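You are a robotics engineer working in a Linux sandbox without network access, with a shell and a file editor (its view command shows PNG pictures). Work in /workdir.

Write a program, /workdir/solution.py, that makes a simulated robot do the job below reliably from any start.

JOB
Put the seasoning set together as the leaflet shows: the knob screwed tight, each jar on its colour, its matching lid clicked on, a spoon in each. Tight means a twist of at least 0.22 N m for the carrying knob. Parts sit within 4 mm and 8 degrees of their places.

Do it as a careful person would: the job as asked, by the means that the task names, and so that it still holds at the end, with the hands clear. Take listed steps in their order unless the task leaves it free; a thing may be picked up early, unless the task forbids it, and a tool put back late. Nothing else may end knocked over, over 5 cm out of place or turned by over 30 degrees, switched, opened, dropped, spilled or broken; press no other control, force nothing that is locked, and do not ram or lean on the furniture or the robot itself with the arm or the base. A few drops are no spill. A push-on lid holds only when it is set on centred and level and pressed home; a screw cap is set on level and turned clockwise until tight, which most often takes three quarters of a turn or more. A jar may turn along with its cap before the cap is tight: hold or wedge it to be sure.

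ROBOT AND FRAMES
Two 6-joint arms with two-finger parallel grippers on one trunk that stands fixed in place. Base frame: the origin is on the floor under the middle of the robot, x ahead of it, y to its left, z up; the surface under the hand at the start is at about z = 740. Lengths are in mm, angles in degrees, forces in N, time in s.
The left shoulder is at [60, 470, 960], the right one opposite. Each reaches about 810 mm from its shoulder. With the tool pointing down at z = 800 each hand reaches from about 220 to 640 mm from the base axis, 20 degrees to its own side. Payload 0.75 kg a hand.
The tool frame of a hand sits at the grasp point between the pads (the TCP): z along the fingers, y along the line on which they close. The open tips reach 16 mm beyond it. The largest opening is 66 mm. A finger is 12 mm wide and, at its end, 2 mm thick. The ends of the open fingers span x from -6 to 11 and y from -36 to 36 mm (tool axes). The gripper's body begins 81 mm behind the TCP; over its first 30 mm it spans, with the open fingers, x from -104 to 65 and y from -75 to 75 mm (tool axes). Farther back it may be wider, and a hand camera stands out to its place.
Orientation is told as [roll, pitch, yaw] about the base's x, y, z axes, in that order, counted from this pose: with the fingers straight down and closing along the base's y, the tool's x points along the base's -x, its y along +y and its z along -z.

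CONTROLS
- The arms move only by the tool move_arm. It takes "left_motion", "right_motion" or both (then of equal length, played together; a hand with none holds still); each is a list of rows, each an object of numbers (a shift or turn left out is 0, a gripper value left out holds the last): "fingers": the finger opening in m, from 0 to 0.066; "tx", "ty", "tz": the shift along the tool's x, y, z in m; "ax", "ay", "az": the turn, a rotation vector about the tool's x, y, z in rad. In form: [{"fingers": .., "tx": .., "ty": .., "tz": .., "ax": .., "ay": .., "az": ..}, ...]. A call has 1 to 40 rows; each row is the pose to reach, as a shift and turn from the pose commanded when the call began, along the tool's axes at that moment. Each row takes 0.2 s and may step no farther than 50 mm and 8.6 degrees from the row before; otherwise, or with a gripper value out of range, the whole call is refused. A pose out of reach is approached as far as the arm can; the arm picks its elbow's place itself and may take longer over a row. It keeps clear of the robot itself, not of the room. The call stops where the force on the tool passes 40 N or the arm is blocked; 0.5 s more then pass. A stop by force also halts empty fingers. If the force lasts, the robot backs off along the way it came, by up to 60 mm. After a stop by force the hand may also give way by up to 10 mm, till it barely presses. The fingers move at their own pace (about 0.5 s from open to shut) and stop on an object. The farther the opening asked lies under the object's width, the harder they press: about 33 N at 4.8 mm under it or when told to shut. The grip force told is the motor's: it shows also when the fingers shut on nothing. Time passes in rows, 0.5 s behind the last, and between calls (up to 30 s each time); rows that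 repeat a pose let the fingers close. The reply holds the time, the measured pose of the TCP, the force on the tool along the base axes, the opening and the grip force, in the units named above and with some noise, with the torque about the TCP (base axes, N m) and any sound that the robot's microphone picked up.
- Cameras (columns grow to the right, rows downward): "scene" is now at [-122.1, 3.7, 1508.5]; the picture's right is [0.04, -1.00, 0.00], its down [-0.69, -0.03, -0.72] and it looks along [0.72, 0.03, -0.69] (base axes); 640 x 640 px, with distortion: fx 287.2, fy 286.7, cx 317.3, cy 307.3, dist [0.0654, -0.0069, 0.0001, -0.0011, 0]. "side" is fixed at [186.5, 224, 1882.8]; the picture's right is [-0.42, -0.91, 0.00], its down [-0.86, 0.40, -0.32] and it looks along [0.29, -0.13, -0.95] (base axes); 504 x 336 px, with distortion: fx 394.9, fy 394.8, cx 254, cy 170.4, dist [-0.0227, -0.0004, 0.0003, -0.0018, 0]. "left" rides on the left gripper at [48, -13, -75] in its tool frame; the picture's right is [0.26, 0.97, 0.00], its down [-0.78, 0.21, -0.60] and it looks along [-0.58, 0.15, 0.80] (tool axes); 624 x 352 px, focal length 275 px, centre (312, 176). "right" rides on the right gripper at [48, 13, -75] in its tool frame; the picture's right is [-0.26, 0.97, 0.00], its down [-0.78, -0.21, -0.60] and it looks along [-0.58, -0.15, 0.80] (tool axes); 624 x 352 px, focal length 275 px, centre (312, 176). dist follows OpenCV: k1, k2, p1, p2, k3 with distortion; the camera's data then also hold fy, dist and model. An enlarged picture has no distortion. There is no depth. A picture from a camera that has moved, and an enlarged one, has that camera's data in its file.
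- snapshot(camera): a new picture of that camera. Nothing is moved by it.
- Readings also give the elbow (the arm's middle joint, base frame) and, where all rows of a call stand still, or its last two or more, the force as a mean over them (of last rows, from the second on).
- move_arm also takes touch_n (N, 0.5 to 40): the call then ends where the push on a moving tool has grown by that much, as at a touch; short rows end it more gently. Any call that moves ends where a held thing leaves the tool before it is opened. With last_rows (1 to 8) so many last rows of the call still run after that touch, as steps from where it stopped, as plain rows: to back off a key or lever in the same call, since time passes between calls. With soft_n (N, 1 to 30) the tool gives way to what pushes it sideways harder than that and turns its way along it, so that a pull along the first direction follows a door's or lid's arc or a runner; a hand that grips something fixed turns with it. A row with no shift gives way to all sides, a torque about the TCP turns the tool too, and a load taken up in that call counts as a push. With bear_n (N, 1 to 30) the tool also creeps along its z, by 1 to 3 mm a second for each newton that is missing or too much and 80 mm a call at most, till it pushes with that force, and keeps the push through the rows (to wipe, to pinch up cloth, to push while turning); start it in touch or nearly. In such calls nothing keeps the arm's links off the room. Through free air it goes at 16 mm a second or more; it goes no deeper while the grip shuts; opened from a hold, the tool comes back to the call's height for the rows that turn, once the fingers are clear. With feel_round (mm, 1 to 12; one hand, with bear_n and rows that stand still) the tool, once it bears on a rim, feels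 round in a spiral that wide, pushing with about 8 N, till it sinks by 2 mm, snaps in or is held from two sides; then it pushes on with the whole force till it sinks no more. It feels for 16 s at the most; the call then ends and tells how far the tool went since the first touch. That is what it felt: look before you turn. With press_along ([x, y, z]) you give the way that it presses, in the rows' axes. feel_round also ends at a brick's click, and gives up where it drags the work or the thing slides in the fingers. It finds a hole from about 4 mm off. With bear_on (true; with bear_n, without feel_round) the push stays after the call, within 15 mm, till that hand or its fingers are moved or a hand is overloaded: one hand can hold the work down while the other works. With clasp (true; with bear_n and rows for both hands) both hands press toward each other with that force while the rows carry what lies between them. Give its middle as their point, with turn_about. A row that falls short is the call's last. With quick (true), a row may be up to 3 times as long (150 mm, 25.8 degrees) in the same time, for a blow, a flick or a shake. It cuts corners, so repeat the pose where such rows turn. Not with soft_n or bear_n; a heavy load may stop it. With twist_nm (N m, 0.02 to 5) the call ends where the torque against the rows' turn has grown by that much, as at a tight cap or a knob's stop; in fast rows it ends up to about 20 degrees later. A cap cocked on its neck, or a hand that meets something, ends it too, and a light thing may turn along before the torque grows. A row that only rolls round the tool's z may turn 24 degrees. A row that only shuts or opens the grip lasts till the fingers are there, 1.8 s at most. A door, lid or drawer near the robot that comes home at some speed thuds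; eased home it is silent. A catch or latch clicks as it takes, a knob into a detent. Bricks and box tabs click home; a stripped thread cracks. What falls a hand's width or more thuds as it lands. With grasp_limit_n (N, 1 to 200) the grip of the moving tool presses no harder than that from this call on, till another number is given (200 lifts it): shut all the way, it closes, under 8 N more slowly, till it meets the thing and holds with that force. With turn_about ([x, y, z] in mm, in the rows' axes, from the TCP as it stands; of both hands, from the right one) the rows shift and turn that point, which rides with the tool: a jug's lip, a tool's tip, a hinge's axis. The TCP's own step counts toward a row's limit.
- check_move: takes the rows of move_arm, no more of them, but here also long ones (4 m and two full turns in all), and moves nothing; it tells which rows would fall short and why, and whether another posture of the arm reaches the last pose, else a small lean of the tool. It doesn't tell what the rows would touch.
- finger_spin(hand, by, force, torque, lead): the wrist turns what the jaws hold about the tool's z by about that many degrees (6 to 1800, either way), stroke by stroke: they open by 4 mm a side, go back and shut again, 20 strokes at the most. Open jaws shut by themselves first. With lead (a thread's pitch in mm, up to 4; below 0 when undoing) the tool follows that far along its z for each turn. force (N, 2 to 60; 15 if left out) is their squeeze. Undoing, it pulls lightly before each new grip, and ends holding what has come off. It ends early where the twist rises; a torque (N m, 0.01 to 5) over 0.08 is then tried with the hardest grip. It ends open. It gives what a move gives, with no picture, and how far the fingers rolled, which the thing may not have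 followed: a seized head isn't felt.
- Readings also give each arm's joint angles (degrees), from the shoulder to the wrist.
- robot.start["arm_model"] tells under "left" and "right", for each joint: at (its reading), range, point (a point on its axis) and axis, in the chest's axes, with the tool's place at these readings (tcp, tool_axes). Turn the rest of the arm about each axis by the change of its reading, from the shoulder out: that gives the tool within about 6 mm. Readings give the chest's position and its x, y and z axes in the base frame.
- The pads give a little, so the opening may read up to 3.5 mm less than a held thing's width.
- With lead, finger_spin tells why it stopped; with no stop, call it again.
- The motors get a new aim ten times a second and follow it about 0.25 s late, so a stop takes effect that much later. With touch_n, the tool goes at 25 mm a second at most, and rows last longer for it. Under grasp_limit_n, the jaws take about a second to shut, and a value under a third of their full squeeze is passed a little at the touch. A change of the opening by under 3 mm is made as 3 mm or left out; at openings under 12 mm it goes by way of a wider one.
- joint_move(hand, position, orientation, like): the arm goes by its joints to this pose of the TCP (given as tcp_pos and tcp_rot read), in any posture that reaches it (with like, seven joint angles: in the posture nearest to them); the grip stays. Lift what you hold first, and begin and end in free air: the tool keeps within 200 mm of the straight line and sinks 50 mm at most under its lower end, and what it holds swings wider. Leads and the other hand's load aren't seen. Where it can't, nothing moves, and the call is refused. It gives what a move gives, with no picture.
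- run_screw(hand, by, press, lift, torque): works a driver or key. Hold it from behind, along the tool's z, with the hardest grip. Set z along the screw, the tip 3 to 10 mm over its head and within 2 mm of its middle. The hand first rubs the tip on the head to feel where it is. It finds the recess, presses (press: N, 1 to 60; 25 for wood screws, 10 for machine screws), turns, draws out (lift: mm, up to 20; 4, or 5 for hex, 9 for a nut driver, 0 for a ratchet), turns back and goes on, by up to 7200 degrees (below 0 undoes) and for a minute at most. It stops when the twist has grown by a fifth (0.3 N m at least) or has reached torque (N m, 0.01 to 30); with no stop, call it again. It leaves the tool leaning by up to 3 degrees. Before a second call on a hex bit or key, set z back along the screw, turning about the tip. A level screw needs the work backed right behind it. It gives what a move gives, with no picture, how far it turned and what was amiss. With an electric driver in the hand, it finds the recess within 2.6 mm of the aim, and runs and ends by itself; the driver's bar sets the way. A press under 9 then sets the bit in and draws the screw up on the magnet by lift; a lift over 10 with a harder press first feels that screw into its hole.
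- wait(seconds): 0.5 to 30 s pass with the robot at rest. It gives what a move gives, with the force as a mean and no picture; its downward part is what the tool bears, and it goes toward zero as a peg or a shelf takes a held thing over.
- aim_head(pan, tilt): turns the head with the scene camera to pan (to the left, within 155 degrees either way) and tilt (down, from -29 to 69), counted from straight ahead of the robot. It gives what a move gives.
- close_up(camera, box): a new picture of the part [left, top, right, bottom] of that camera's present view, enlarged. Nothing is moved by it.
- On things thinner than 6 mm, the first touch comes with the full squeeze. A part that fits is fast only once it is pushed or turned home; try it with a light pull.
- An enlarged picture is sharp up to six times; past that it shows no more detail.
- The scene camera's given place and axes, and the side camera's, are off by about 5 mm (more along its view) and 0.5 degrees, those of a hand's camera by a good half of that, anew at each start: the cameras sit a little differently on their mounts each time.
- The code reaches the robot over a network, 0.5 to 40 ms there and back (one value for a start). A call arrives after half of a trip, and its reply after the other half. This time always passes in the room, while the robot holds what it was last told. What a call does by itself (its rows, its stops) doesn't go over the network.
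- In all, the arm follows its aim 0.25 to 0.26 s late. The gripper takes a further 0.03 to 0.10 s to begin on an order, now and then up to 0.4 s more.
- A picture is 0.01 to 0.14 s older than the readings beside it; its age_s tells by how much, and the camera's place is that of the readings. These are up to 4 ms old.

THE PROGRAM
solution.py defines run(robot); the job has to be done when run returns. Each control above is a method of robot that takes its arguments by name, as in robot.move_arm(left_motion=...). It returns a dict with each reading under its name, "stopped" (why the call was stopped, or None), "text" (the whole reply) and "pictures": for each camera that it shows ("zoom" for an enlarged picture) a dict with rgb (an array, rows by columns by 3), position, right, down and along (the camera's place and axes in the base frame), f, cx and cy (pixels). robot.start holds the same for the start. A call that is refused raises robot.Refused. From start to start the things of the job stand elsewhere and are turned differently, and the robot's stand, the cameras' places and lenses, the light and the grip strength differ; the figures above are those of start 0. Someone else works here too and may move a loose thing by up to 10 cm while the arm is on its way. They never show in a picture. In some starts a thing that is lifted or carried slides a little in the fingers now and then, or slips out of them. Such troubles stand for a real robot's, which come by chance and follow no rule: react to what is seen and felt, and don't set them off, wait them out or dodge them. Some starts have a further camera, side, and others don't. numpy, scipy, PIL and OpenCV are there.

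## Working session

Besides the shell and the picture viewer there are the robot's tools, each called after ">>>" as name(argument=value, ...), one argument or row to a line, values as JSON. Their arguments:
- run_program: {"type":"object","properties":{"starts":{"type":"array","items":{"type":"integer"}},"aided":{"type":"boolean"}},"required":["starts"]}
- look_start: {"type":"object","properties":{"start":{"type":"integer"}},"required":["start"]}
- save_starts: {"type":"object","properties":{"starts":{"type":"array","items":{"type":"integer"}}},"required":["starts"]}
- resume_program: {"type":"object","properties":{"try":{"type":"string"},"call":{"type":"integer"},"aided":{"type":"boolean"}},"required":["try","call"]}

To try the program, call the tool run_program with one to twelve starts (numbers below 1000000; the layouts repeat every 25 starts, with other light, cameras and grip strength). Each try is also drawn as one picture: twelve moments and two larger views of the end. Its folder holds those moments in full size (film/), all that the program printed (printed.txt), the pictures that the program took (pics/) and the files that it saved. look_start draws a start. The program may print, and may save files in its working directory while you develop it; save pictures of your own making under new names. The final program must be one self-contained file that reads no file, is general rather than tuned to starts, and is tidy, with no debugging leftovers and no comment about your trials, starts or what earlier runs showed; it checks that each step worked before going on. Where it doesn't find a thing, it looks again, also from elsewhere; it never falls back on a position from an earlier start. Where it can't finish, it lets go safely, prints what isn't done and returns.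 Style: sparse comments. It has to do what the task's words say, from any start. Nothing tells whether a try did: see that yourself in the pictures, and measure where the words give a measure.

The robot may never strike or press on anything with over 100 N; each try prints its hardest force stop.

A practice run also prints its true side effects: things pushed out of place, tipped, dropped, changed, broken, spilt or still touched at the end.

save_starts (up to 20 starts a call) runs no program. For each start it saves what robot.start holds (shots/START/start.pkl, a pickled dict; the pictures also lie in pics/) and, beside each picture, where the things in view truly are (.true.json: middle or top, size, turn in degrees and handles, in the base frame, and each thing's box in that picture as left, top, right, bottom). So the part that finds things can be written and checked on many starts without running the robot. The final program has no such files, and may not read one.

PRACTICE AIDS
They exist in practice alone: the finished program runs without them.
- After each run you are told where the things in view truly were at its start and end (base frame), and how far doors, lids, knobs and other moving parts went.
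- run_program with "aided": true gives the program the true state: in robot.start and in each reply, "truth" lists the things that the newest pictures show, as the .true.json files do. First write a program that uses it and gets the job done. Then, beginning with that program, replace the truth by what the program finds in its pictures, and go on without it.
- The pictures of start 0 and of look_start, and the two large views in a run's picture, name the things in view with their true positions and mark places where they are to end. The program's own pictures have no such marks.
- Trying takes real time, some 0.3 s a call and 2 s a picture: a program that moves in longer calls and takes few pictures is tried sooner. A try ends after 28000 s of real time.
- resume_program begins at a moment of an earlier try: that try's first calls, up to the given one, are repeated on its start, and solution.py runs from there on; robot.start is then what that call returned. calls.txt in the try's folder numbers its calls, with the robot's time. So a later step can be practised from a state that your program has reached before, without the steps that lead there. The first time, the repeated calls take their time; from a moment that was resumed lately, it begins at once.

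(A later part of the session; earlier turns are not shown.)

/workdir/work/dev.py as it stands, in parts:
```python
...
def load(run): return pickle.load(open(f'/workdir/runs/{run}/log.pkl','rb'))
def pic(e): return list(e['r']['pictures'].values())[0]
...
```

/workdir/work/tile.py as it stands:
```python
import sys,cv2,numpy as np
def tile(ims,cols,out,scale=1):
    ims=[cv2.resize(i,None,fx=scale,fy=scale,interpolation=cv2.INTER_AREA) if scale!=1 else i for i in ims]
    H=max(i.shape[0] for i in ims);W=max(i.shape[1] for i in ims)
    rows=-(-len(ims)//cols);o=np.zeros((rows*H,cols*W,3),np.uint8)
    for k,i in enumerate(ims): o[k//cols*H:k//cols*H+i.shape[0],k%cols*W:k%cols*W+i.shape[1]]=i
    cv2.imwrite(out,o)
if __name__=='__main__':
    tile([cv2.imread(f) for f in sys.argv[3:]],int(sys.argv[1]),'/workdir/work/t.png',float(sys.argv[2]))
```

```bash
cd /workdir && cat src/30_vision.py && cat work/dev.py
```

```text
# ---------------------------------------------------------------- pictures and model fitting

def sample(image, uv):
    uv = np.asarray(uv, np.float32)
    rows = uv.reshape(len(uv), -1, 2)
    out = cv2.remap(image, rows[..., 0], rows[..., 1], cv2.INTER_LINEAR, borderMode=cv2.BORDER_CONSTANT)
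    return out.reshape(uv.shape[:-1] + image.shape[2:])


def camera_pose(picture):
    axes = np.array([picture[k] for k in ('right', 'down', 'along')], float).T
    return pose(picture['position'], Rotation.from_matrix(axes).as_matrix())


class View:
    """A picture, its camera's frame, and the gripper frames that may stand in the way."""

    def __init__(self, picture, camera, blockers=()):
        self.rgb, self.camera, self.blockers = np.asarray(picture['rgb']), camera, list(blockers)
        self.f, self.centre = float(picture['f']), np.array([picture['cx'], picture['cy']], float) - 0.5
        self.size = np.array(self.rgb.shape[1::-1])
        self._tensor = None

    def project(self, points):
        P = apply(inv(self.camera.world), points)
        return P[..., :2] / np.maximum(P[..., 2:], 1.0) * self.f + self.centre

    def inside(self, uv, margin=3):
        return np.all((uv >= margin) & (uv <= self.size - 1 - margin), axis=-1)

    def on_level(self, uv, z):
        T = self.camera.world
        xy = (np.asarray(uv, float) - self.centre) / self.f
        ray = xy @ T[:3, :2].T + T[:3, 2]
        return T[:3, 3] + ray * ((z - T[2, 3]) / np.minimum(ray[..., 2:], -1e-3))

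    def scale(self, point):
        return self.f / norm(point - self.camera.pos)

    @property
    def tensor(self):
        """Colour structure tensor of the picture's relative contrast."""
        if self._tensor is None:
            image = cv2.GaussianBlur(self.rgb.astype(np.float32), (0, 0), 0.9)
            level = cv2.GaussianBlur(image.mean(2), (0, 0), 3.0) + 35
            gx, gy = (cv2.Scharr(image, -1, 1 - k, k) / (32 * level[..., None]) for k in (0, 1))
            self._tensor = np.dstack([(gx * gx).sum(2), (gx * gy).sum(2), (gy * gy).sum(2)])
        return self._tensor

    def visible(self, points, bodies, gap=0.35):
        """Which points are in the picture and not behind one of the bodies or a gripper."""
        eye = self.camera.pos
        seen = self.inside(self.project(points), -40) & ((points - eye) @ self.camera.axis > 20)
        length, ray = norm(eye - points), unit(eye - points)
        for body in list(bodies) + self.blockers:
            shape = body.shape
            if not shape.opaque:
                continue
            back = inv(body.world)
            start, way = apply(back, points), ray @ back[:3, :3].T
            with np.errstate(divide='ignore', invalid='ignore'):
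                a, b = (shape.lo - 2 - start) / way, (shape.hi + 2 - start) / way
            near = np.maximum(np.fmin(a, b).max(1), 0.5)
            far = np.minimum(np.fmax(a, b).min(1), length - 25)
            i = np.flatnonzero(seen & (far > near))
            if len(i):
                steps = near[i, None] + (far - near)[i, None] * np.linspace(0, 1, 36) ** 1.5
                depth = shape.distance(start[i, None] + way[i, None] * steps[..., None]).min(1)
                seen[i] = depth > (1.0 if body in self.blockers else -gap)
        return seen


def across(tensor, normal):
    """Squared contrast across edges with this normal, less what runs the wrong way."""
    nx, ny = normal[..., 0], normal[..., 1]
    a = tensor[..., 0] * nx * nx + 2 * tensor[..., 1] * nx * ny + tensor[..., 2] * ny * ny
    return np.maximum(3 * a - 2 * (tensor[..., 0] + tensor[..., 2]), 0)


def trust(contrast2):
    return contrast2 / (contrast2 + 0.028 ** 2)


class Outline:
    """The edges of one body that one view should show."""

    def __init__(self, view, body, others=(), spacing=4.0):
        self.view, self.body = view, body
        T = body.world
        step = spacing / view.scale(apply(T, body.shape.middle))
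        points, tangents = body.shape.edges(apply(inv(T), view.camera.pos), max(step, 0.7))
        seen = view.visible(apply(T, points), {body, *others} - set(view.blockers))
        self.points, self.tangents = points[seen], tangents[seen]
        self.place()

    def place(self):
        T = self.body.world
        self.xyz = apply(T, self.points)
        self.uv = self.view.project(self.xyz)
        along = unit(self.view.project(apply(T, self.points + 0.1 * self.tangents)) - self.uv)
        self.normal = along[:, ::-1] * (1, -1)

    def find_edges(self, reach, keep=4):
        """For each point, the offsets and strengths of the best edges along its normal."""
        offsets = np.arange(-np.ceil(reach) - 1, np.ceil(reach) + 1.1, 0.5)
        uv = self.uv[:, None] + self.normal[:, None] * offsets[:, None]
        c = across(sample(self.view.tensor, uv), self.normal[:, None]) * self.view.inside(uv, 1)
        g = np.sqrt(c)
        left, mid, right = g[:, :-4], g[:, 2:-2], g[:, 4:]
        peak = (mid >= g[:, 1:-3]) & (mid > g[:, 3:-1]) & (left > 0) & (right > 0)
        strength = np.where(peak, trust(c[:, 2:-2]), 0)
        fine = np.clip((right - left) / np.maximum(2 * (2 * mid - left - right), 1e-9), -0.5, 0.5)
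        best = np.argsort(-strength, 1)[:, :keep]
        return np.take_along_axis(offsets[2:-2] + fine, best, 1), np.take_along_axis(strength, best, 1)

    def support(self, within=1.3):
        """The share of the outline that lies on an edge in the picture."""
        self.place()
        shown = self.view.inside(self.uv)
        if shown.sum() < 6:
            return 0.0
        offset, strength = self.find_edges(3)
        return float((np.minimum(2 * strength, 1) * (np.abs(offset) < within)).max(1)[shown].mean())

    def slope(self, frame):
        """Pixels that each point moves along its normal per twist of the frame."""
        sign = (frame in self.body.chain()) - (frame in self.view.camera.chain())
        C, T = self.view.camera.world, frame.world
        P = apply(inv(C), self.xyz)
        pull = np.c_[self.normal, -(self.normal * P[:, :2]).sum(1) / P[:, 2]] * (self.view.f / P[:, 2:])
        pull = pull @ C[:3, :3].T @ T[:3, :3]
        return sign * np.c_[pull, np.cross(apply(inv(T), self.xyz), pull)]


def best_shift(outlines, radius):
    """The shift in the picture, within the radius, that lays these outlines best on its edges."""
    view = outlines[0].view
    uv, normal = np.vstack([o.uv for o in outlines]), np.vstack([o.normal for o in outlines])
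    cell = max(1.0, radius / 24)
    n = int(np.ceil(radius / cell))
    sector = np.round(np.arctan2(normal[:, 1], normal[:, 0]) / (np.pi / 8)).astype(int) % 8
    grid = np.stack(np.meshgrid(np.arange(-n, n + 1), np.arange(-n, n + 1)), -1).reshape(-1, 2) * cell
    score = np.zeros(len(grid))
    for k in np.unique(sector):
        edge = trust(across(view.tensor, np.array([np.cos(k * np.pi / 8), np.sin(k * np.pi / 8)], np.float32)))
        edge = cv2.GaussianBlur(edge, (0, 0), 0.8 * cell + 0.4) - 0.7 * cv2.GaussianBlur(edge, (0, 0), 3 * cell + 3)
        score += sample(edge, uv[sector == k, None] + grid).sum(0)
    score *= 1 - 0.3 * (norm(grid) / radius) ** 2
    return grid[np.argmax(np.where(norm(grid) <= radius, score, 0))]


def freedom(shift, turn):
    """Twists of one standard deviation along and about a frame's own axes."""
    return np.diag(np.r_[np.broadcast_to(shift, 3), np.broadcast_to(turn, 3) * DEG])


def fit(groups, free, others=()):
    """Moves the free frames until the bodies' edges lie on those in the pictures.

    groups: (view, bodies, search radius in mm); free: frame -> its likely twists as columns.
    Returns the outlines and each frame's remaining covariance.
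    """
    frames = list(free)
    start = {f: f.T.copy() for f in frames}
    ends = np.cumsum([0] + [free[f].shape[1] for f in frames])
    spans = {f: slice(a, b) for f, a, b in zip(frames, ends, ends[1:])}
    u, hessian = np.zeros(ends[-1]), np.eye(ends[-1])
    others = {*others, *(b for _, bodies, _ in groups for b in bodies)}

    def trace():
        sets = [[Outline(view, b, others) for b in bodies] for view, bodies, _ in groups]
        return [[o for o in outlines if len(o.points)] for outlines in sets]

    def slopes(outline):
        return np.hstack([outline.slope(f) @ free[f] for f in frames])

    def solve(J, target, weight):
        H = J.T @ (J * weight[:, None]) + np.eye(len(u))
        return np.linalg.solve(H, J.T @ (weight * target) - u), H

    def advance(step):
        u[:] += step
        for f in frames:
            f.T = start[f] @ from_twist(free[f] @ u[spans[f]])

    rough = []
    for (view, bodies, radius), outlines in zip(groups, trace()):
        if radius and outlines:
            shift = best_shift(outlines, max(3.0, radius * view.scale(outlines[0].xyz.mean(0))))
            rough += [(slopes(o), o.normal @ shift) for o in outlines]
    if rough:
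        J, target = np.vstack([r[0] for r in rough]), np.concatenate([r[1] for r in rough])
        advance(solve(J, target, np.full(len(J), 0.003))[0])
    outlines = []
    for retrace, widths in ((1, (7, 5, 4)), (0, (4, 3, 2.2)), (1, (2.2, 1.6, 1.2)), (0, (1.2, 1.0, 1.0))):
        if retrace:
            outlines = sum(trace(), [])
        if not outlines:
            break
        for o in outlines:
            o.place()
        J = np.vstack([slopes(o) for o in outlines])
        offset, strength = (np.vstack(a) for a in zip(*[o.find_edges(2.5 * widths[0]) for o in outlines]))
        step = np.zeros(len(u))
        for width in np.repeat(widths, 3):
            w = strength * np.exp(-0.5 * ((offset - (J @ step)[:, None]) / width) ** 2)
            total = w.sum(1) + 1e-9
            step, hessian = solve(J, (w * offset).sum(1) / total, total / (total + 0.3) / (2 * width ** 2))
        advance(step)
    spread = np.linalg.inv(hessian)
    return outlines, {f: free[f] @ spread[spans[f], spans[f]] @ free[f].T for f in frames}


import sys,glob,pickle,json,time,os
sys.path.insert(0,'/workdir/work')
for _f in sorted(glob.glob('/workdir/src/*.py')): exec(compile(open(_f).read(),_f,'exec'))
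from tile import tile
np.set_printoptions(precision=2,suppress=True,linewidth=200)
def draw(view,bodies,others=(),up=1,color=(0,255,0),im=None):
    if im is None: im=cv2.resize(view.rgb[...,::-1].copy(),None,fx=up,fy=up,interpolation=cv2.INTER_CUBIC)
    for b in bodies:
        o=Outline(view,b,set(others)|set(bodies))
        for p in o.uv:
            q=((p+.5)*up-.5)*16
            if np.abs(q).max()<1e6: cv2.circle(im,(int(q[0]),int(q[1])),10,color,-1,cv2.LINE_AA,4)
    return im
def load(run): return pickle.load(open(f'/workdir/runs/{run}/log.pkl','rb'))
def pic(e): return list(e['r']['pictures'].values())[0]
def rpy_(v): return rot(2,v[2])@rot(1,v[1])@rot(0,v[0])@np.diag([-1.,1,-1])
def tcp_(r,h): return pose(r[h+'_tcp_pos'],rpy_(r[h+'_tcp_rot']))
from scipy.spatial import cKDTree
def calibrate(make,par,problems,rounds=4,sig=1.5,verbose=True):
    """problems: list of (groups,free) whose bodies have .key; make(par)->{key:shape}"""
    par=dict(par);names=list(par);p0=np.array([par[n] for n in names],float)
    T0=[{f:f.T.copy() for f in free} for g,free in problems]
    for it in range(rounds):
        sh=make(par);H=np.eye(len(names))/sig**2;b=-(np.array([par[n] for n in names])-p0)/sig**2;sup=[]
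        alts=[make({**par,n:par[n]+0.05}) for n in names]
        for (groups,free),t0 in zip(problems,T0):
            for f in free: f.T=t0[f].copy()
            for v,bs,r in groups:
                for x in bs: x.shape=sh[x.key]
            outs,_=fit(groups,free)
            if not outs: continue
            sup.append(np.mean([o.support() for o in outs]))
            if sup[-1]<0.4: continue
            Js=[];rs=[];ws=[]
            for o in outs:
                o.place();off,st=o.find_edges(6);wd=2.5 if it<rounds//2 else 1.2
                w=st*np.exp(-.5*(off/wd)**2);tot=w.sum(1)+1e-9;rs.append((w*off).sum(1)/tot);ws.append(tot/(tot+.3)*.2)
                eye=apply(inv(o.body.world),o.view.camera.pos);cols=[]
                def res(s):
                    P,t=s.edges(eye,.3);i=cKDTree(np.c_[P,3*np.abs(t)]).query(np.c_[o.points,3*np.abs(o.tangents)])[1]
                    Q=P[i]+t[i]*((o.points-P[i])*t[i]).sum(1)[:,None]
                    return ((o.view.project(apply(o.body.world,Q))-o.uv)*o.normal).sum(1)
                r0=res(sh[o.body.key]);sc=o.view.scale(o.xyz.mean(0))
                Js.append(np.hstack([np.clip(np.array([(res(a[o.body.key])-r0)/.05 for a in alts]).T,-3*sc,3*sc)]+[o.slope(f)@free[f] for f in free]))
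            J=np.vstack(Js);r=np.concatenate(rs);w=np.concatenate(ws);n=len(names)
            A=J.T@(J*w[:,None]);g=J.T@(w*r);A[n:,n:]+=np.eye(len(A)-n)
            u=np.concatenate([np.linalg.pinv(free[f])@to_twist(inv(t0[f])@f.T) for f in free]);g[n:]-=u
            K=A[:n,n:]@np.linalg.inv(A[n:,n:]);H+=A[:n,:n]-K@A[n:,:n];b+=g[:n]-K@g[n:]
        d=np.linalg.solve(H,b)
        for n,x in zip(names,d): par[n]+=x
        if verbose: print(it,'sup',np.round(np.mean(sup),3),len(sup),{n:round(float(par[n]),2) for n in names})
    print('sd',dict(zip(names,np.round(np.sqrt(np.diag(np.linalg.inv(H))),2).tolist())))
    return par
def keyed(f,k): f.key=k;return f
```

```bash
cd /workdir && cat work/x_lib.py && cat work/cal_obj.py
```

```text
import time, pickle, numpy as np, cv2
from scipy.spatial.transform import Rotation as Rot
R0=np.diag([-1.,1,-1])
SH={'left':np.array([60,470,960.]),'right':np.array([60,-470,960.])}
SG={'left':-1,'right':1}
L1=305.9;L2=300.;L3=199.7;OFF=11.31
def rz(a): a=np.radians(a);c,s=np.cos(a),np.sin(a);return np.array([[c,-s,0],[s,c,0],[0,0,1.]])
def ry(a): a=np.radians(a);c,s=np.cos(a),np.sin(a);return np.array([[c,0,s],[0,1.,0],[-s,0,c]])
def rx(a): a=np.radians(a);c,s=np.cos(a),np.sin(a);return np.array([[1.,0,0],[0,c,-s],[0,s,c]])
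def rpy(v): return rz(v[2])@ry(v[1])@rx(v[0])@R0
def torpy(R): return Rot.from_matrix(R@R0).as_euler('xyz',degrees=True)
def tool(az,tilt,spin=0): return rz(az)@ry(180-tilt)@rz(spin)
def fk(h,q):
    s=SG[h];A=rz(s*q[0]);e=SH[h]+A@ry(q[1]+OFF)[:,2]*L1
    B=A@ry(q[1]+q[2]);w=e+B[:,2]*L2
    R=B@rz(s*q[3])@ry(q[4])@rz(s*q[5])
    return w+R[:,2]*L3,R
def ik(h,p,R):
    s=SG[h];w=p-R[:,2]*L3-SH[h];az=np.degrees(np.arctan2(w[1],w[0]));d=np.linalg.norm(w)
    if d>L1+L2: return None
    el=np.degrees(np.arccos((d*d-L1*L1-L2*L2)/(2*L1*L2)))
    a=np.degrees(np.arccos(w[2]/d))-np.degrees(np.arctan2(L2*np.sin(np.radians(el)),L1+L2*np.cos(np.radians(el))))
    M=(rz(az)@ry(a+el)).T@R
    q5=np.degrees(np.arccos(np.clip(M[2,2],-1,1)));q4=np.degrees(np.arctan2(M[1,2],M[0,2]));q6=np.degrees(np.arctan2(M[2,1],-M[2,0]))
    return np.array([s*az,a-OFF,el+OFF,s*q4,q5,s*q6])
LOG=[]
class X:
    def __init__(s,robot):
        s.r=robot;s.last=robot.start;s.cmd={h:s.pose(h) for h in SH};s.n=0
    def pose(s,h): return np.array(s.last[h+'_tcp_pos']),rpy(s.last[h+'_tcp_rot'])
    def q(s,h): return np.delete(s.last[h+'_joint angles'],2)
    def note(s,kind,r,**k):
        LOG.append(dict(kind=kind,r={a:b for a,b in r.items() if a!='text'},cmd=dict(s.cmd),**k))
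    def jm(s,h,p,R):
        p=np.array(p,float);q=ik(h,p,R)
        s.last=s.r.joint_move(hand=h,position=list(map(float,p)),orientation=list(map(float,torpy(R))),like=list(map(float,np.insert(q,2,0))))
        s.cmd[h]=(p,R);s.note('jm',s.last,h=h);return s.last
    def mv(s,h,p=None,R=None,step=25,fingers=None,hold=0,**k):
        p0,Ra=s.cmd[h];p=p0 if p is None else np.array(p,float);R=Ra if R is None else R
        d=Ra.T@(p-p0);w=Rot.from_matrix(Ra.T@R).as_rotvec()
        n=int(max(1,np.ceil(np.linalg.norm(d)/step),np.ceil(np.degrees(np.linalg.norm(w))/6)))
        rows=[]
        for i in list(range(1,n+1))+[n]*hold:
            v=np.r_[d/1000,w]*i/n;row=dict(zip(['tx','ty','tz','ax','ay','az'],map(float,v)))
            if fingers is not None: row['fingers']=fingers/1000
            rows.append(row)
        s.last=s.r.move_arm(**{h+'_motion':rows},**k);s.cmd[h]=(p,R);s.note('mv',s.last,h=h)
        if s.last['stopped']: print('STOP',s.last['stopped'])
        return s.last
    def snap(s,c,tag=''):
        r=s.r.snapshot(camera=c);s.note('pic',r,cam=c,tag=tag,last=s.last);return r['pictures'][c]
    def zoom(s,c,box,tag=''):
        W,H=(640,640) if c=='scene' else (624,352)
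        w,h=min(W,box[2]-box[0]),min(H,box[3]-box[1]);l=np.clip(box[0],0,W-w);t=np.clip(box[1],0,H-h);box=[l,t,l+w,t+h]
        r=s.r.close_up(camera=c,box=[int(b) for b in box]);s.note('pic',r,cam=c,tag=tag,last=s.last);return r['pictures']['zoom']
    def save(s): pickle.dump(LOG,open('log.pkl','wb'))
def proj(c,P):
    d=np.array(P,float)-np.array(c['position'])
    x=d@np.array(c['right']);y=d@np.array(c['down']);z=d@np.array(c['along'])
    x=x/z;y=y/z
    if 'dist' in c:
        k1,k2,p1,p2,k3=c['dist']; r2=x*x+y*y
        f=1+k1*r2+k2*r2*r2+k3*r2**3
        x,y=x*f+2*p1*x*y+p2*(r2+2*x*x), y*f+p1*(r2+2*y*y)+2*p2*x*y
    return np.stack([c['f']*x+c['cx'],c.get('fy',c['f'])*y+c['cy']],-1)
def boxat(c,P,half,asp=1):
    u,v=proj(c,P);return [u-half*asp,v-half,u+half*asp,v+half]
CAM={'left':np.array([48,-13,-75.]),'right':np.array([48,13,-75.])}
def aim(h,C,T):
    d=np.array(T,float)-C;az=np.degrees(np.arctan2(d[1],d[0]));t=np.degrees(np.arctan2(np.hypot(d[0],d[1]),-d[2]))
    R=tool(az,t-14);return np.array(C)-R@CAM[h],R
CAMR={'left':np.array([[.26,.97,0],[-.78,.21,-.6],[-.58,.15,.8]]).T,'right':np.array([[-.26,.97,0],[-.78,-.21,-.6],[-.58,-.15,.8]]).T}
exec(open('work/dev.py').read())
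M=pickle.load(open('work/mount.pkl','rb'))
def mk_stand(p):
    th=p['th'];s=Shape().box((-83,-83,0),(83,83,th)).turned([(p['pr'],th),(p['pr'],p['z1']),(p['tr'],p['z1']),(p['tr'],p['z2']-1.2),(p['er'],p['z2'])],rings=[(p['pr'],th),(p['pr'],p['z1']),(p['er'],p['z2'])])
    for x,y in itertools.product((-p['a'],p['a']),repeat=2): s.bore(p['r'],p['fl'],40,(th,p['fl']),(x,y))
    return s
def mk_guard(p):
    th=p['th'];s=Shape().box((-83,-83,0),(83,83,th)).turned([(p['hr'],th),(p['hr'],28)]).bore(p['br'],-5,40,(28,))
    for x,y in itertools.product((-p['a'],p['a']),repeat=2): s.bore(p['r'],-5,40,(th,0),(x,y))
    return s
def mk_jar(p):
    s=Shape(False).turned([(p['r'],p['z0']),(p['r'],p['z1'])]).turned([(p['br'],0),(p['br'],p['z0'])],rings=[(p['br'],0)]).turned([(p['nr'],p['nz']),(p['nr'],70)],rings=[(p['nr'],70)])
    return s
def mk_lid(p):
    return Shape().turned([(26,0),(26,14-p['c']),(26-p['c'],14)]).bore(p['hr'],-5,20,(14-p['hc'],p['hz']))
def mk_knob(p):
    return Shape().turned([(p['nr'],0),(p['nr'],p['z0']),(17,p['z1']),(17,p['z2']),(p['tr'],32)])
def mk_spacer(L):
    def f(p):
        s=Shape().turned([(9,0),(9,L)]).bore(p['br'],-5,L+5,(L-p['c'],));s.rings.append((0,0,L,p['cr']));return s
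    return f
def mk_spoon(p):
    s=Shape().turned([(p['sr'],p['s0']),(p['sr'],p['p0']),(p['pe'],p['p0']),(p['pr'],p['p1']),(p['pr'],p['c0']),(12.5,p['c0']),(12.5,p['c1']),(p['hr'],p['c1']),(p['hr'],p['h1']),(p['he'],78)])
    return s
SPEC={
'stand':(mk_stand,dict(th=14,a=43,r=27.5,fl=8,pr=4,tr=3.7,er=2.8,z1=137,z2=149),[flat(511,-15,-89)]),
'guard':(mk_guard,dict(th=6,a=43,r=27.5,hr=11,br=4.7),[flat(517,187,-4)]),
'jar':(mk_jar,dict(r=26.2,z0=36,z1=52,br=26,nr=23,nz=60),[flat(343,2),flat(432,-365),flat(683,-83),flat(622,-203)]),
'lid':(mk_lid,dict(c=1.5,hr=9.3,hc=.7,hz=10),[flat(331,-388),flat(525,-178)]),
'knob':(mk_knob,dict(nr=9,z0=12,z1=18,z2=28,tr=12),[flat(375,78)]),
'short':(mk_spacer(22),dict(br=4.6,c=1.5,cr=6.3),[flat(308,-146)]),
'long':(mk_spacer(70),dict(br=4.6,c=1.5,cr=6.3),[flat(343,-76)]),
}
def views(runs):
    out=[]
    for run in runs:
        for e in load(run):
            if e['kind']!='pic' or e['tag'] in('fingers','step','grip') : continue
            p=pic(e)
            if 'dist' in p: continue
            cam=Frame(camera_pose(p));bl=[]
            if e['cam']!='scene':
                tool=Frame(inv(M[e['cam']]),cam);w=e['last'][e['cam']+'_gripper_width']
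                bl=[Frame(pose((0,s*(w/2-2),2)),tool,FINGERS[s]) for s in(-1,1)]
            out.append((p,cam,bl,e['cam']))
    return out
if __name__=='__main__':
  V=views(['005_start0','007_start0','008_start0'])
  for name in sys.argv[1:]:
    mk,par,Ts=SPEC[name];probs=[]
    for p,cam,bl,cn in V:
        for T in Ts:
            cam.T=camera_pose(p);v=View(p,cam,bl);b=keyed(Frame(T.copy(),shape=mk(par)),0);c=apply(T,b.shape.middle)
            sc=v.scale(c)
            if sc<(1.0 if name in('stand','guard') else 1.5) or not v.visible(c[None],[])[0] or not v.inside(v.project(c),10): continue
            piv=Frame(pose(c));b.attach(piv)
            probs.append(([(v,[b],18)],{piv:freedom(8,2)}))
    print(name,len(probs));par=calibrate(lambda p:{0:mk(p)},par,probs,6)
    probs.sort(key=lambda q:-q[0][0][0].scale(q[0][0][1][0].pos))
    ims=[]
    for g,f in probs[:3]:
        v,bs,_=g[0];im=draw(v,bs);u=v.project(apply(bs[0].world,bs[0].shape.middle));x0=int(np.clip(u[0]-200,0,v.size[0]-400));y0=int(np.clip(u[1]-176,0,v.size[1]-352));ims.append(im[y0:y0+352,x0:x0+400])
    tile(ims,3,f'work/c_{name}.png')
```

View /workdir/start0/pics/000_scene.png

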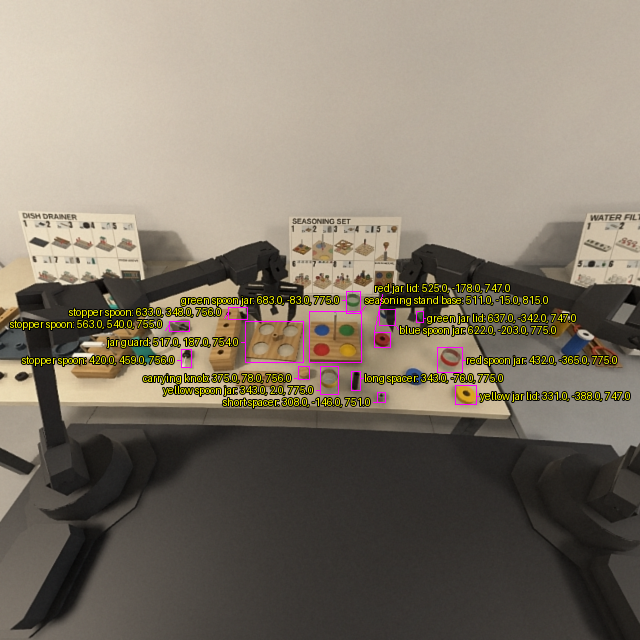

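```bash
cd /workdir && python3 - <<'E'
import json,glob
for s in range(15):
    f=sorted(glob.glob(f'shots/{s}/**/*.true.json',recursive=True))
    d={}
    for x in f:
        j=json.load(open(x))
        it=j if isinstance(j,list) else j.get('things',j)
        for t in it:
            d[t['name']]=t
    if s==0: print(json.dumps(list(d.values())[0]))
    print(s,'; '.join(f"{k} {t.get('centre',t.get('middle'))[:2]}" for k,t in d.items()))
E
cat runs/008_start0/printed.txt | tail -30; cat work/tile.py
```

```text
{"name": "seasoning stand base", "centre": [511.0, -15.0, 815.0], "size": [166.0, 166.0, 150.0], "yaw": -89.0, "tilt": 0, "foot_top_z": [740.0, 890.0], "box": [247, 132, 321, 197]}
0 seasoning stand base [511.0, -15.0]; short spacer [308.0, -146.0]; jar guard [517.0, 187.0]; long spacer [343.0, -76.0]; red spoon jar [432.0, -365.0]; stopper spoon [675.0, 294.0]; yellow spoon jar [343.0, 2.0]; green spoon jar [683.0, -83.0]; blue spoon jar [622.0, -203.0]; carrying knob [375.0, 78.0]; red jar lid [525.0, -178.0]; yellow jar lid [331.0, -388.0]; green jar lid [637.0, -342.0]
1 seasoning stand base [535.0, -47.0]; short spacer [394.0, 107.0]; jar guard [535.0, 181.0]; long spacer [652.0, 329.0]; red spoon jar [587.0, -205.0]; stopper spoon [413.0, 239.0]; yellow spoon jar [334.0, -173.0]; green spoon jar [443.0, -207.0]; blue spoon jar [351.0, -62.0]; carrying knob [300.0, 5.0]; red jar lid [382.0, -332.0]; yellow jar lid [289.0, -450.0]; green jar lid [427.0, -417.0]
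2 seasoning stand base [524.0, 28.0]; short spacer [359.0, 131.0]; jar guard [474.0, 301.0]; long spacer [617.0, 330.0]; red spoon jar [519.0, -160.0]; stopper spoon [353.0, 377.0]; yellow spoon jar [362.0, -178.0]; green spoon jar [631.0, -276.0]; blue spoon jar [361.0, -346.0]; carrying knob [294.0, 130.0]; red jar lid [292.0, -2.0]; yellow jar lid [481.0, -313.0]; green jar lid [387.0, -82.0]
3 seasoning stand base [470.0, 38.0]; short spacer [347.0, 465.0]; jar guard [462.0, 276.0]; long spacer [282.0, 193.0]; red spoon jar [428.0, -166.0]; stopper spoon [616.0, 262.0]; yellow spoon jar [665.0, -281.0]; green spoon jar [288.0, -230.0]; blue spoon jar [624.0, -34.0]; carrying knob [626.0, 136.0]; red jar lid [602.0, -122.0]; yellow jar lid [332.0, -327.0]; green jar lid [307.0, 125.0]
4 seasoning stand base [480.0, -90.0]; short spacer [460.0, 190.0]; jar guard [595.0, 115.0]; long spacer [337.0, -138.0]; red spoon jar [654.0, -273.0]; stopper spoon [395.0, 359.0]; yellow spoon jar [607.0, -446.0]; green spoon jar [382.0, -500.0]; blue spoon jar [543.0, -268.0]; carrying knob [311.0, 0.0]; red jar lid [363.0, -263.0]; yellow jar lid [368.0, -375.0]; green jar lid [634.0, -145.0]
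5 seasoning stand base [563.0, -3.0]; short spacer [338.0, 98.0]; jar guard [507.0, 207.0]; long spacer [314.0, 43.0]; red spoon jar [532.0, -230.0]; stopper spoon [684.0, 343.0]; yellow spoon jar [517.0, -367.0]; green spoon jar [687.0, -253.0]; blue spoon jar [693.0, -174.0]; carrying knob [312.0, -45.0]; red jar lid [408.0, 35.0]; yellow jar lid [348.0, -365.0]; green jar lid [411.0, -119.0]
6 seasoning stand base [386.0, 18.0]; short spacer [302.0, 465.0]; jar guard [434.0, 224.0]; long spacer [262.0, -26.0]; red spoon jar [563.0, -55.0]; stopper spoon [489.0, 466.0]; yellow spoon jar [359.0, -125.0]; green spoon jar [210.0, -210.0]; blue spoon jar [422.0, -259.0]; carrying knob [510.0, -130.0]; red jar lid [307.0, -264.0]; yellow jar lid [394.0, -354.0]; green jar lid [295.0, -383.0]
7 seasoning stand base [541.0, -167.0]; short spacer [417.0, 76.0]; jar guard [537.0, 108.0]; long spacer [293.0, 235.0]; red spoon jar [437.0, -425.0]; stopper spoon [680.0, 160.0]; yellow spoon jar [339.0, -345.0]; green spoon jar [548.0, -344.0]; blue spoon jar [679.0, -149.0]; carrying knob [392.0, -96.0]; red jar lid [399.0, -223.0]; yellow jar lid [425.0, -318.0]; green jar lid [657.0, -329.0]
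8 seasoning stand base [534.0, -43.0]; short spacer [307.0, 229.0]; jar guard [493.0, 160.0]; long spacer [327.0, -95.0]; red spoon jar [352.0, -322.0]; stopper spoon [584.0, 288.0]; yellow spoon jar [598.0, -397.0]; green spoon jar [670.0, -188.0]; blue spoon jar [451.0, -325.0]; carrying knob [375.0, 12.0]; red jar lid [617.0, -307.0]; yellow jar lid [415.0, -442.0]; green jar lid [572.0, -202.0]
9 seasoning stand base [629.0, -101.0]; short spacer [714.0, 218.0]; jar guard [490.0, 129.0]; long spacer [492.0, -26.0]; red spoon jar [589.0, -426.0]; stopper spoon [730.0, 367.0]; yellow spoon jar [403.0, -72.0]; green spoon jar [568.0, -312.0]; blue spoon jar [418.0, -187.0]; carrying knob [352.0, 269.0]; red jar lid [398.0, -455.0]; yellow jar lid [498.0, -474.0]; green jar lid [335.0, -194.0]; blue jar lid [432.0, -338.0]
10 seasoning stand base [547.0, -180.0]; short spacer [361.0, 280.0]; jar guard [470.0, 128.0]; long spacer [411.0, -139.0]; red spoon jar [507.0, -350.0]; stopper spoon [635.0, 47.0]; yellow spoon jar [379.0, -212.0]; green spoon jar [308.0, -317.0]; blue spoon jar [601.0, -417.0]; carrying knob [368.0, -51.0]; red jar lid [290.0, -478.0]; yellow jar lid [680.0, -337.0]; green jar lid [493.0, -430.0]
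11 seasoning stand base [508.0, 53.0]; short spacer [280.0, -44.0]; jar guard [536.0, 287.0]; long spacer [263.0, 283.0]; red spoon jar [628.0, -103.0]; stopper spoon [372.0, 264.0]; yellow spoon jar [586.0, -192.0]; green spoon jar [398.0, -296.0]; blue spoon jar [443.0, -176.0]; carrying knob [357.0, 145.0]; red jar lid [351.0, -8.0]; yellow jar lid [321.0, -144.0]; green jar lid [420.0, -379.0]
12 seasoning stand base [567.0, -78.0]; short spacer [358.0, 165.0]; jar guard [493.0, 126.0]; long spacer [638.0, 137.0]; red spoon jar [346.0, -216.0]; stopper spoon [325.0, 344.0]; yellow spoon jar [522.0, -224.0]; green spoon jar [444.0, -328.0]; blue spoon jar [628.0, -287.0]; carrying knob [395.0, -114.0]; red jar lid [472.0, -491.0]; yellow jar lid [252.0, -97.0]; green jar lid [532.0, -399.0]
13 seasoning stand base [529.0, -70.0]; short spacer [299.0, 11.0]; jar guard [450.0, 135.0]; long spacer [541.0, 435.0]; red spoon jar [608.0, -243.0]; stopper spoon [281.0, 402.0]; yellow spoon jar [384.0, -259.0]; green spoon jar [298.0, -333.0]; blue spoon jar [505.0, -228.0]; carrying knob [249.0, 92.0]; red jar lid [374.0, -76.0]; yellow jar lid [425.0, -364.0]; green jar lid [287.0, -95.0]
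14 seasoning stand base [504.0, -57.0]; short spacer [269.0, 307.0]; jar guard [495.0, 179.0]; long spacer [307.0, 262.0]; red spoon jar [289.0, -98.0]; stopper spoon [617.0, 145.0]; yellow spoon jar [322.0, -396.0]; green spoon jar [386.0, -231.0]; blue spoon jar [536.0, -313.0]; carrying knob [370.0, 221.0]; red jar lid [285.0, -258.0]; yellow jar lid [446.0, -443.0]; green jar lid [646.0, -126.0]
import sys,cv2,numpy as np
def tile(ims,cols,out,scale=1):
    ims=[cv2.resize(i,None,fx=scale,fy=scale,interpolation=cv2.INTER_AREA) if scale!=1 else i for i in ims]
    H=max(i.shape[0] for i in ims);W=max(i.shape[1] for i in ims)
    rows=-(-len(ims)//cols);o=np.zeros((rows*H,cols*W,3),np.uint8)
    for k,i in enumerate(ims): o[k//cols*H:k//cols*H+i.shape[0],k%cols*W:k%cols*W+i.shape[1]]=i
    cv2.imwrite(out,o)
if __name__=='__main__':
    tile([cv2.imread(f) for f in sys.argv[3:]],int(sys.argv[1]),'/workdir/work/t.png',float(sys.argv[2]))
```

```bash
cd /workdir && python3 - <<'E'
exec(open('work/dev.py').read())
L=load('007_start0')
ims=[]
for i,e in enumerate(L):
    if e['kind']=='pic':
        p=pic(e);print(i,e['cam'],e['tag'],np.round(p['position']),round(p['f']))
        im=np.array(p['rgb'])[...,::-1].copy();cv2.putText(im,str(i),(10,40),0,1.4,(0,0,255),3);ims.append(im)
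tile(ims,5,'work/t.png',0.35)
e=[e for e in L if e['kind']=='mv' or e['kind']=='jm'][0]
print(e['r']['left_tcp_pos'],e['r']['left_tcp_rot'],e['r']['left_joint angles'],e['r']['left_gripper_width'])
print({k:v for k,v in p.items() if k!='rgb'})
E
```

```text
2 right wide [ 230. -300.  866.] 275
3 right [308, -146, 751] [ 230. -300.  866.] 968
4 right [343, -76, 775] [ 230. -300.  866.] 964
5 right [343, 2, 775] [ 230. -300.  866.] 968
7 right wide [ 326. -232.  894.] 275
8 right [511, -15, 870] [ 326. -232.  894.] 1604
10 right wide [ 326. -234.  891.] 275
11 right [511, -15, 760] [ 326. -234.  891.] 689
13 right wide [ 260. -489.  877.] 275
14 right [432, -365, 775] [ 260. -489.  877.] 880
16 right wide [ 234. -459.  876.] 275
17 right [331, -388, 747] [ 234. -459.  876.] 880
20 left wide [250. 422. 868.] 275
21 left [420, 459, 756] [250. 422. 868.] 1208
23 left wide [356. 441. 927.] 275
24 left [420, 459, 756] [356. 441. 927.] 1075
26 left wide [261. 231. 859.] 275
27 left [375, 78, 756] [261. 231. 859.] 1072
28 left [343, 2, 785] [261. 231. 859.] 1075
30 left wide [356. 244. 876.] 275
31 left [517, 187, 760] [356. 244. 876.] 1373
[303.3, 601.1, 1095.5] [-0.4, 0.7, 0.0] [-28.3, -14.9, 0.0, 99.2, 0.0, 96.6, -28.3] 65.9
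{'position': array([356.4, 243.7, 875.5]), 'right': array([ 0.12,  0.98, -0.15]), 'down': array([0.27, 0.12, 0.95]), 'along': array([ 0.95, -0.16, -0.26]), 'f': 1372.6, 'cx': 444.3, 'cy': 700.2, 'age_s': 0.04}
```

View /workdir/work/t.png

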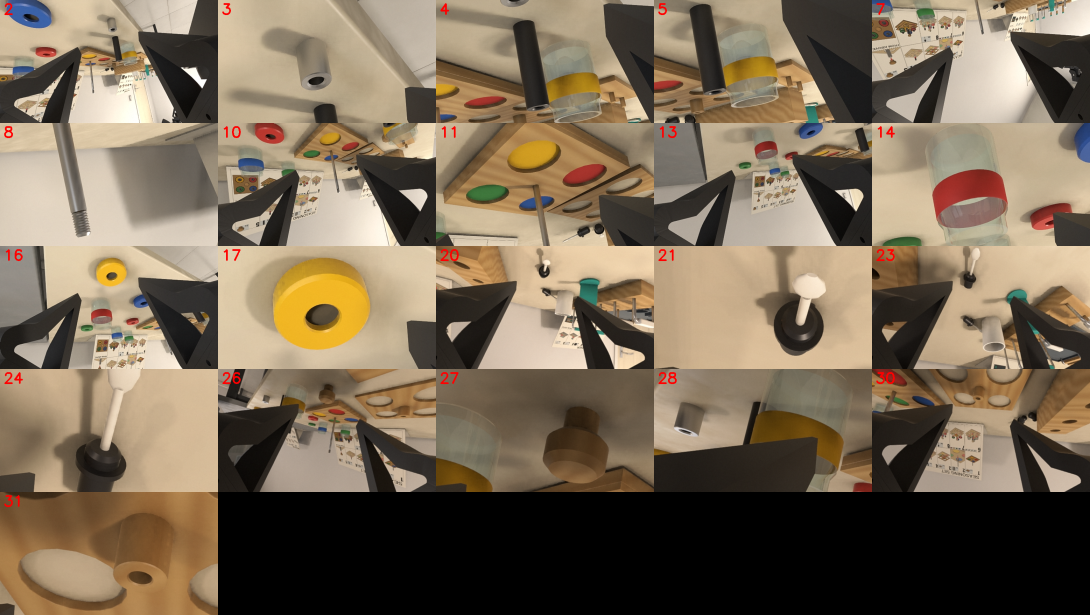

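```bash
cd /workdir && cat work/arm_err.py && python3 - <<'E'
exec(open('work/dev.py').read())
np.set_printoptions(precision=6)
L=load('007_start0')
print({k:v for k,v in pic(L[31]).items() if k!='rgb'})
print({k:v for k,v in pic(L[30]).items() if k!='rgb'})
print(L[31]['last']['text'])
ims=[np.array(pic(L[i])['rgb'])[::-1,::-1,::-1] for i in (21,24,14,23)]
tile(ims,2,'work/t.png',0.8)
E
```

```text
exec(open('work/cal_obj.py').read().split("if __name__")[0])
import x_lib as xl
ST=mk_stand(dict(th=14.5,a=43,r=26.85,fl=9.7,pr=4,tr=3.9,er=3,z1=135.6,z2=147.5))
def mountcal(h,pics):
    best=None
    for dz in(-7,-3.5,0,3.5,7):
        mount=Frame(M[h]@pose((0,0,dz)));g=[(View(p,mount),[Frame(pose((0,s*w/2,0)),shape=FINGERS[s]) for s in(-1,1)],6) for p,w in pics]
        o,_=fit(g,{mount:freedom((2.5,2.5,3.5),.2)});sc=np.mean([x.support() for x in o])
        if best is None or sc>best[0]: best=(sc,mount.T)
    return best
out={}
for run,S in(('008_start0',flat(511,-15,-89)),('008_start5',flat(563,-3,79))):
    L=load(run)
    for h in M:
        sc,mt=mountcal(h,[(pic(e),e['last'][h+'_gripper_width']) for e in L if e['kind']=='pic' and e['tag']=='fingers' and e['cam']==h and e['last'][h+'_gripper_width']>40])
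        print(run,h,sc,to_twist(inv(M[h])@mt)/[1,1,1,DEG,DEG,DEG])
        rows=[];prev=None
        for e in L:
            if e['kind']=='pic' and e['cam']==h and e['tag'] in('cal','step'):
                p=pic(e);T=camera_pose(p)@inv(M[h]);best=None
                for tw in ([None] if e['tag']=='cal' or prev is None else [prev]):
                    tool=Frame(T.copy() if tw is None else T@tw);cam=Frame(mt,tool);bl=[Frame(pose((0,s*33,0)),tool,FINGERS[s]) for s in(-1,1)]
                    v=View(p,cam,bl);b=Frame(S,shape=ST)
                    for k in range(2): o,c=fit([(v,[b],40 if k==0 else 0)],{tool:freedom(8,3)})
                if e['tag']=='step': prev=inv(T)@tool.T
                rows.append(dict(tag=e['tag'],T=T,true=tool.T.copy(),cov=c[tool],sup=o[0].support(),cmd=e['cmd'][h],F=e['last'][h+'_ft_force']))
        out[run,h]=rows
pickle.dump(out,open('work/arm_err.pkl','wb'))
for k,rows in out.items():
    print(k)
    for r in rows[:30 if k[0]=='008_start0' and k[1]=='right' else 8]:
        q=xl.ik(k[1],r['T'][:3,3],r['T'][:3,:3]);qt=xl.ik(k[1],r['true'][:3,3],r['true'][:3,:3])
        print(np.round(r['sup'],2),q.round(0),None if qt is None else qt-q,r['true'][:3,3]-r['T'][:3,3],np.sqrt(np.diag(r['cov']))[[0,3]]/[1,DEG])
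{'position': array([356.4, 243.7, 875.5]), 'right': array([ 0.1225,  0.9804, -0.1541]), 'down': array([0.2745, 0.1157, 0.9546]), 'along': array([ 0.9537, -0.1593, -0.255 ]), 'f': 1372.6, 'cx': 444.3, 'cy': 700.2, 'age_s': 0.04}
{'position': array([356.4, 243.7, 875.5]), 'right': array([ 0.1224,  0.9804, -0.1542]), 'down': array([0.2746, 0.1158, 0.9545]), 'along': array([ 0.9537, -0.1592, -0.2551]), 'f': 275.0, 'cx': 312.0, 'cy': 176.0, 'age_s': 0.03}
t: 29.5
left_tcp_pos: [440.3, 227.8, 848.0]
left_tcp_rot: [0.5, -39.3, -19.0]
left_ft_force: [-5.3, 3.4, 3.7]
left_ft_torque: [-0.02, 0.01, 0.07]
left_gripper_width: 65.9
left_finger_force: 0.1
left_joint angles: [37.9, 15.6, 0.0, 124.6, -79.7, 12.5, 94.3]
left_elbow: [168.9, 385.1, 1233.0]
right_tcp_pos: [300.2, -599.6, 1093.5]
right_tcp_rot: [0.6, 1.0, 0.3]
right_ft_force: [1.4, -1.0, -1.4]
right_ft_torque: [0.05, -0.07, 0.01]
right_gripper_width: 65.9
right_finger_force: 0.1
right_joint angles: [-28.4, -15.2, 0.0, 99.8, 0.0, 96.6, -28.7]
right_elbow: [41.0, -460.0, 1265.1]
chest position: [0.1, 0.1, 960.1]
chest axes: [[1.0, 0.0, 0.0], [0.0, 1.0, 0.0], [0.0, 0.0, 1.0]]
head pan, tilt: [2.5, 43.6]
```

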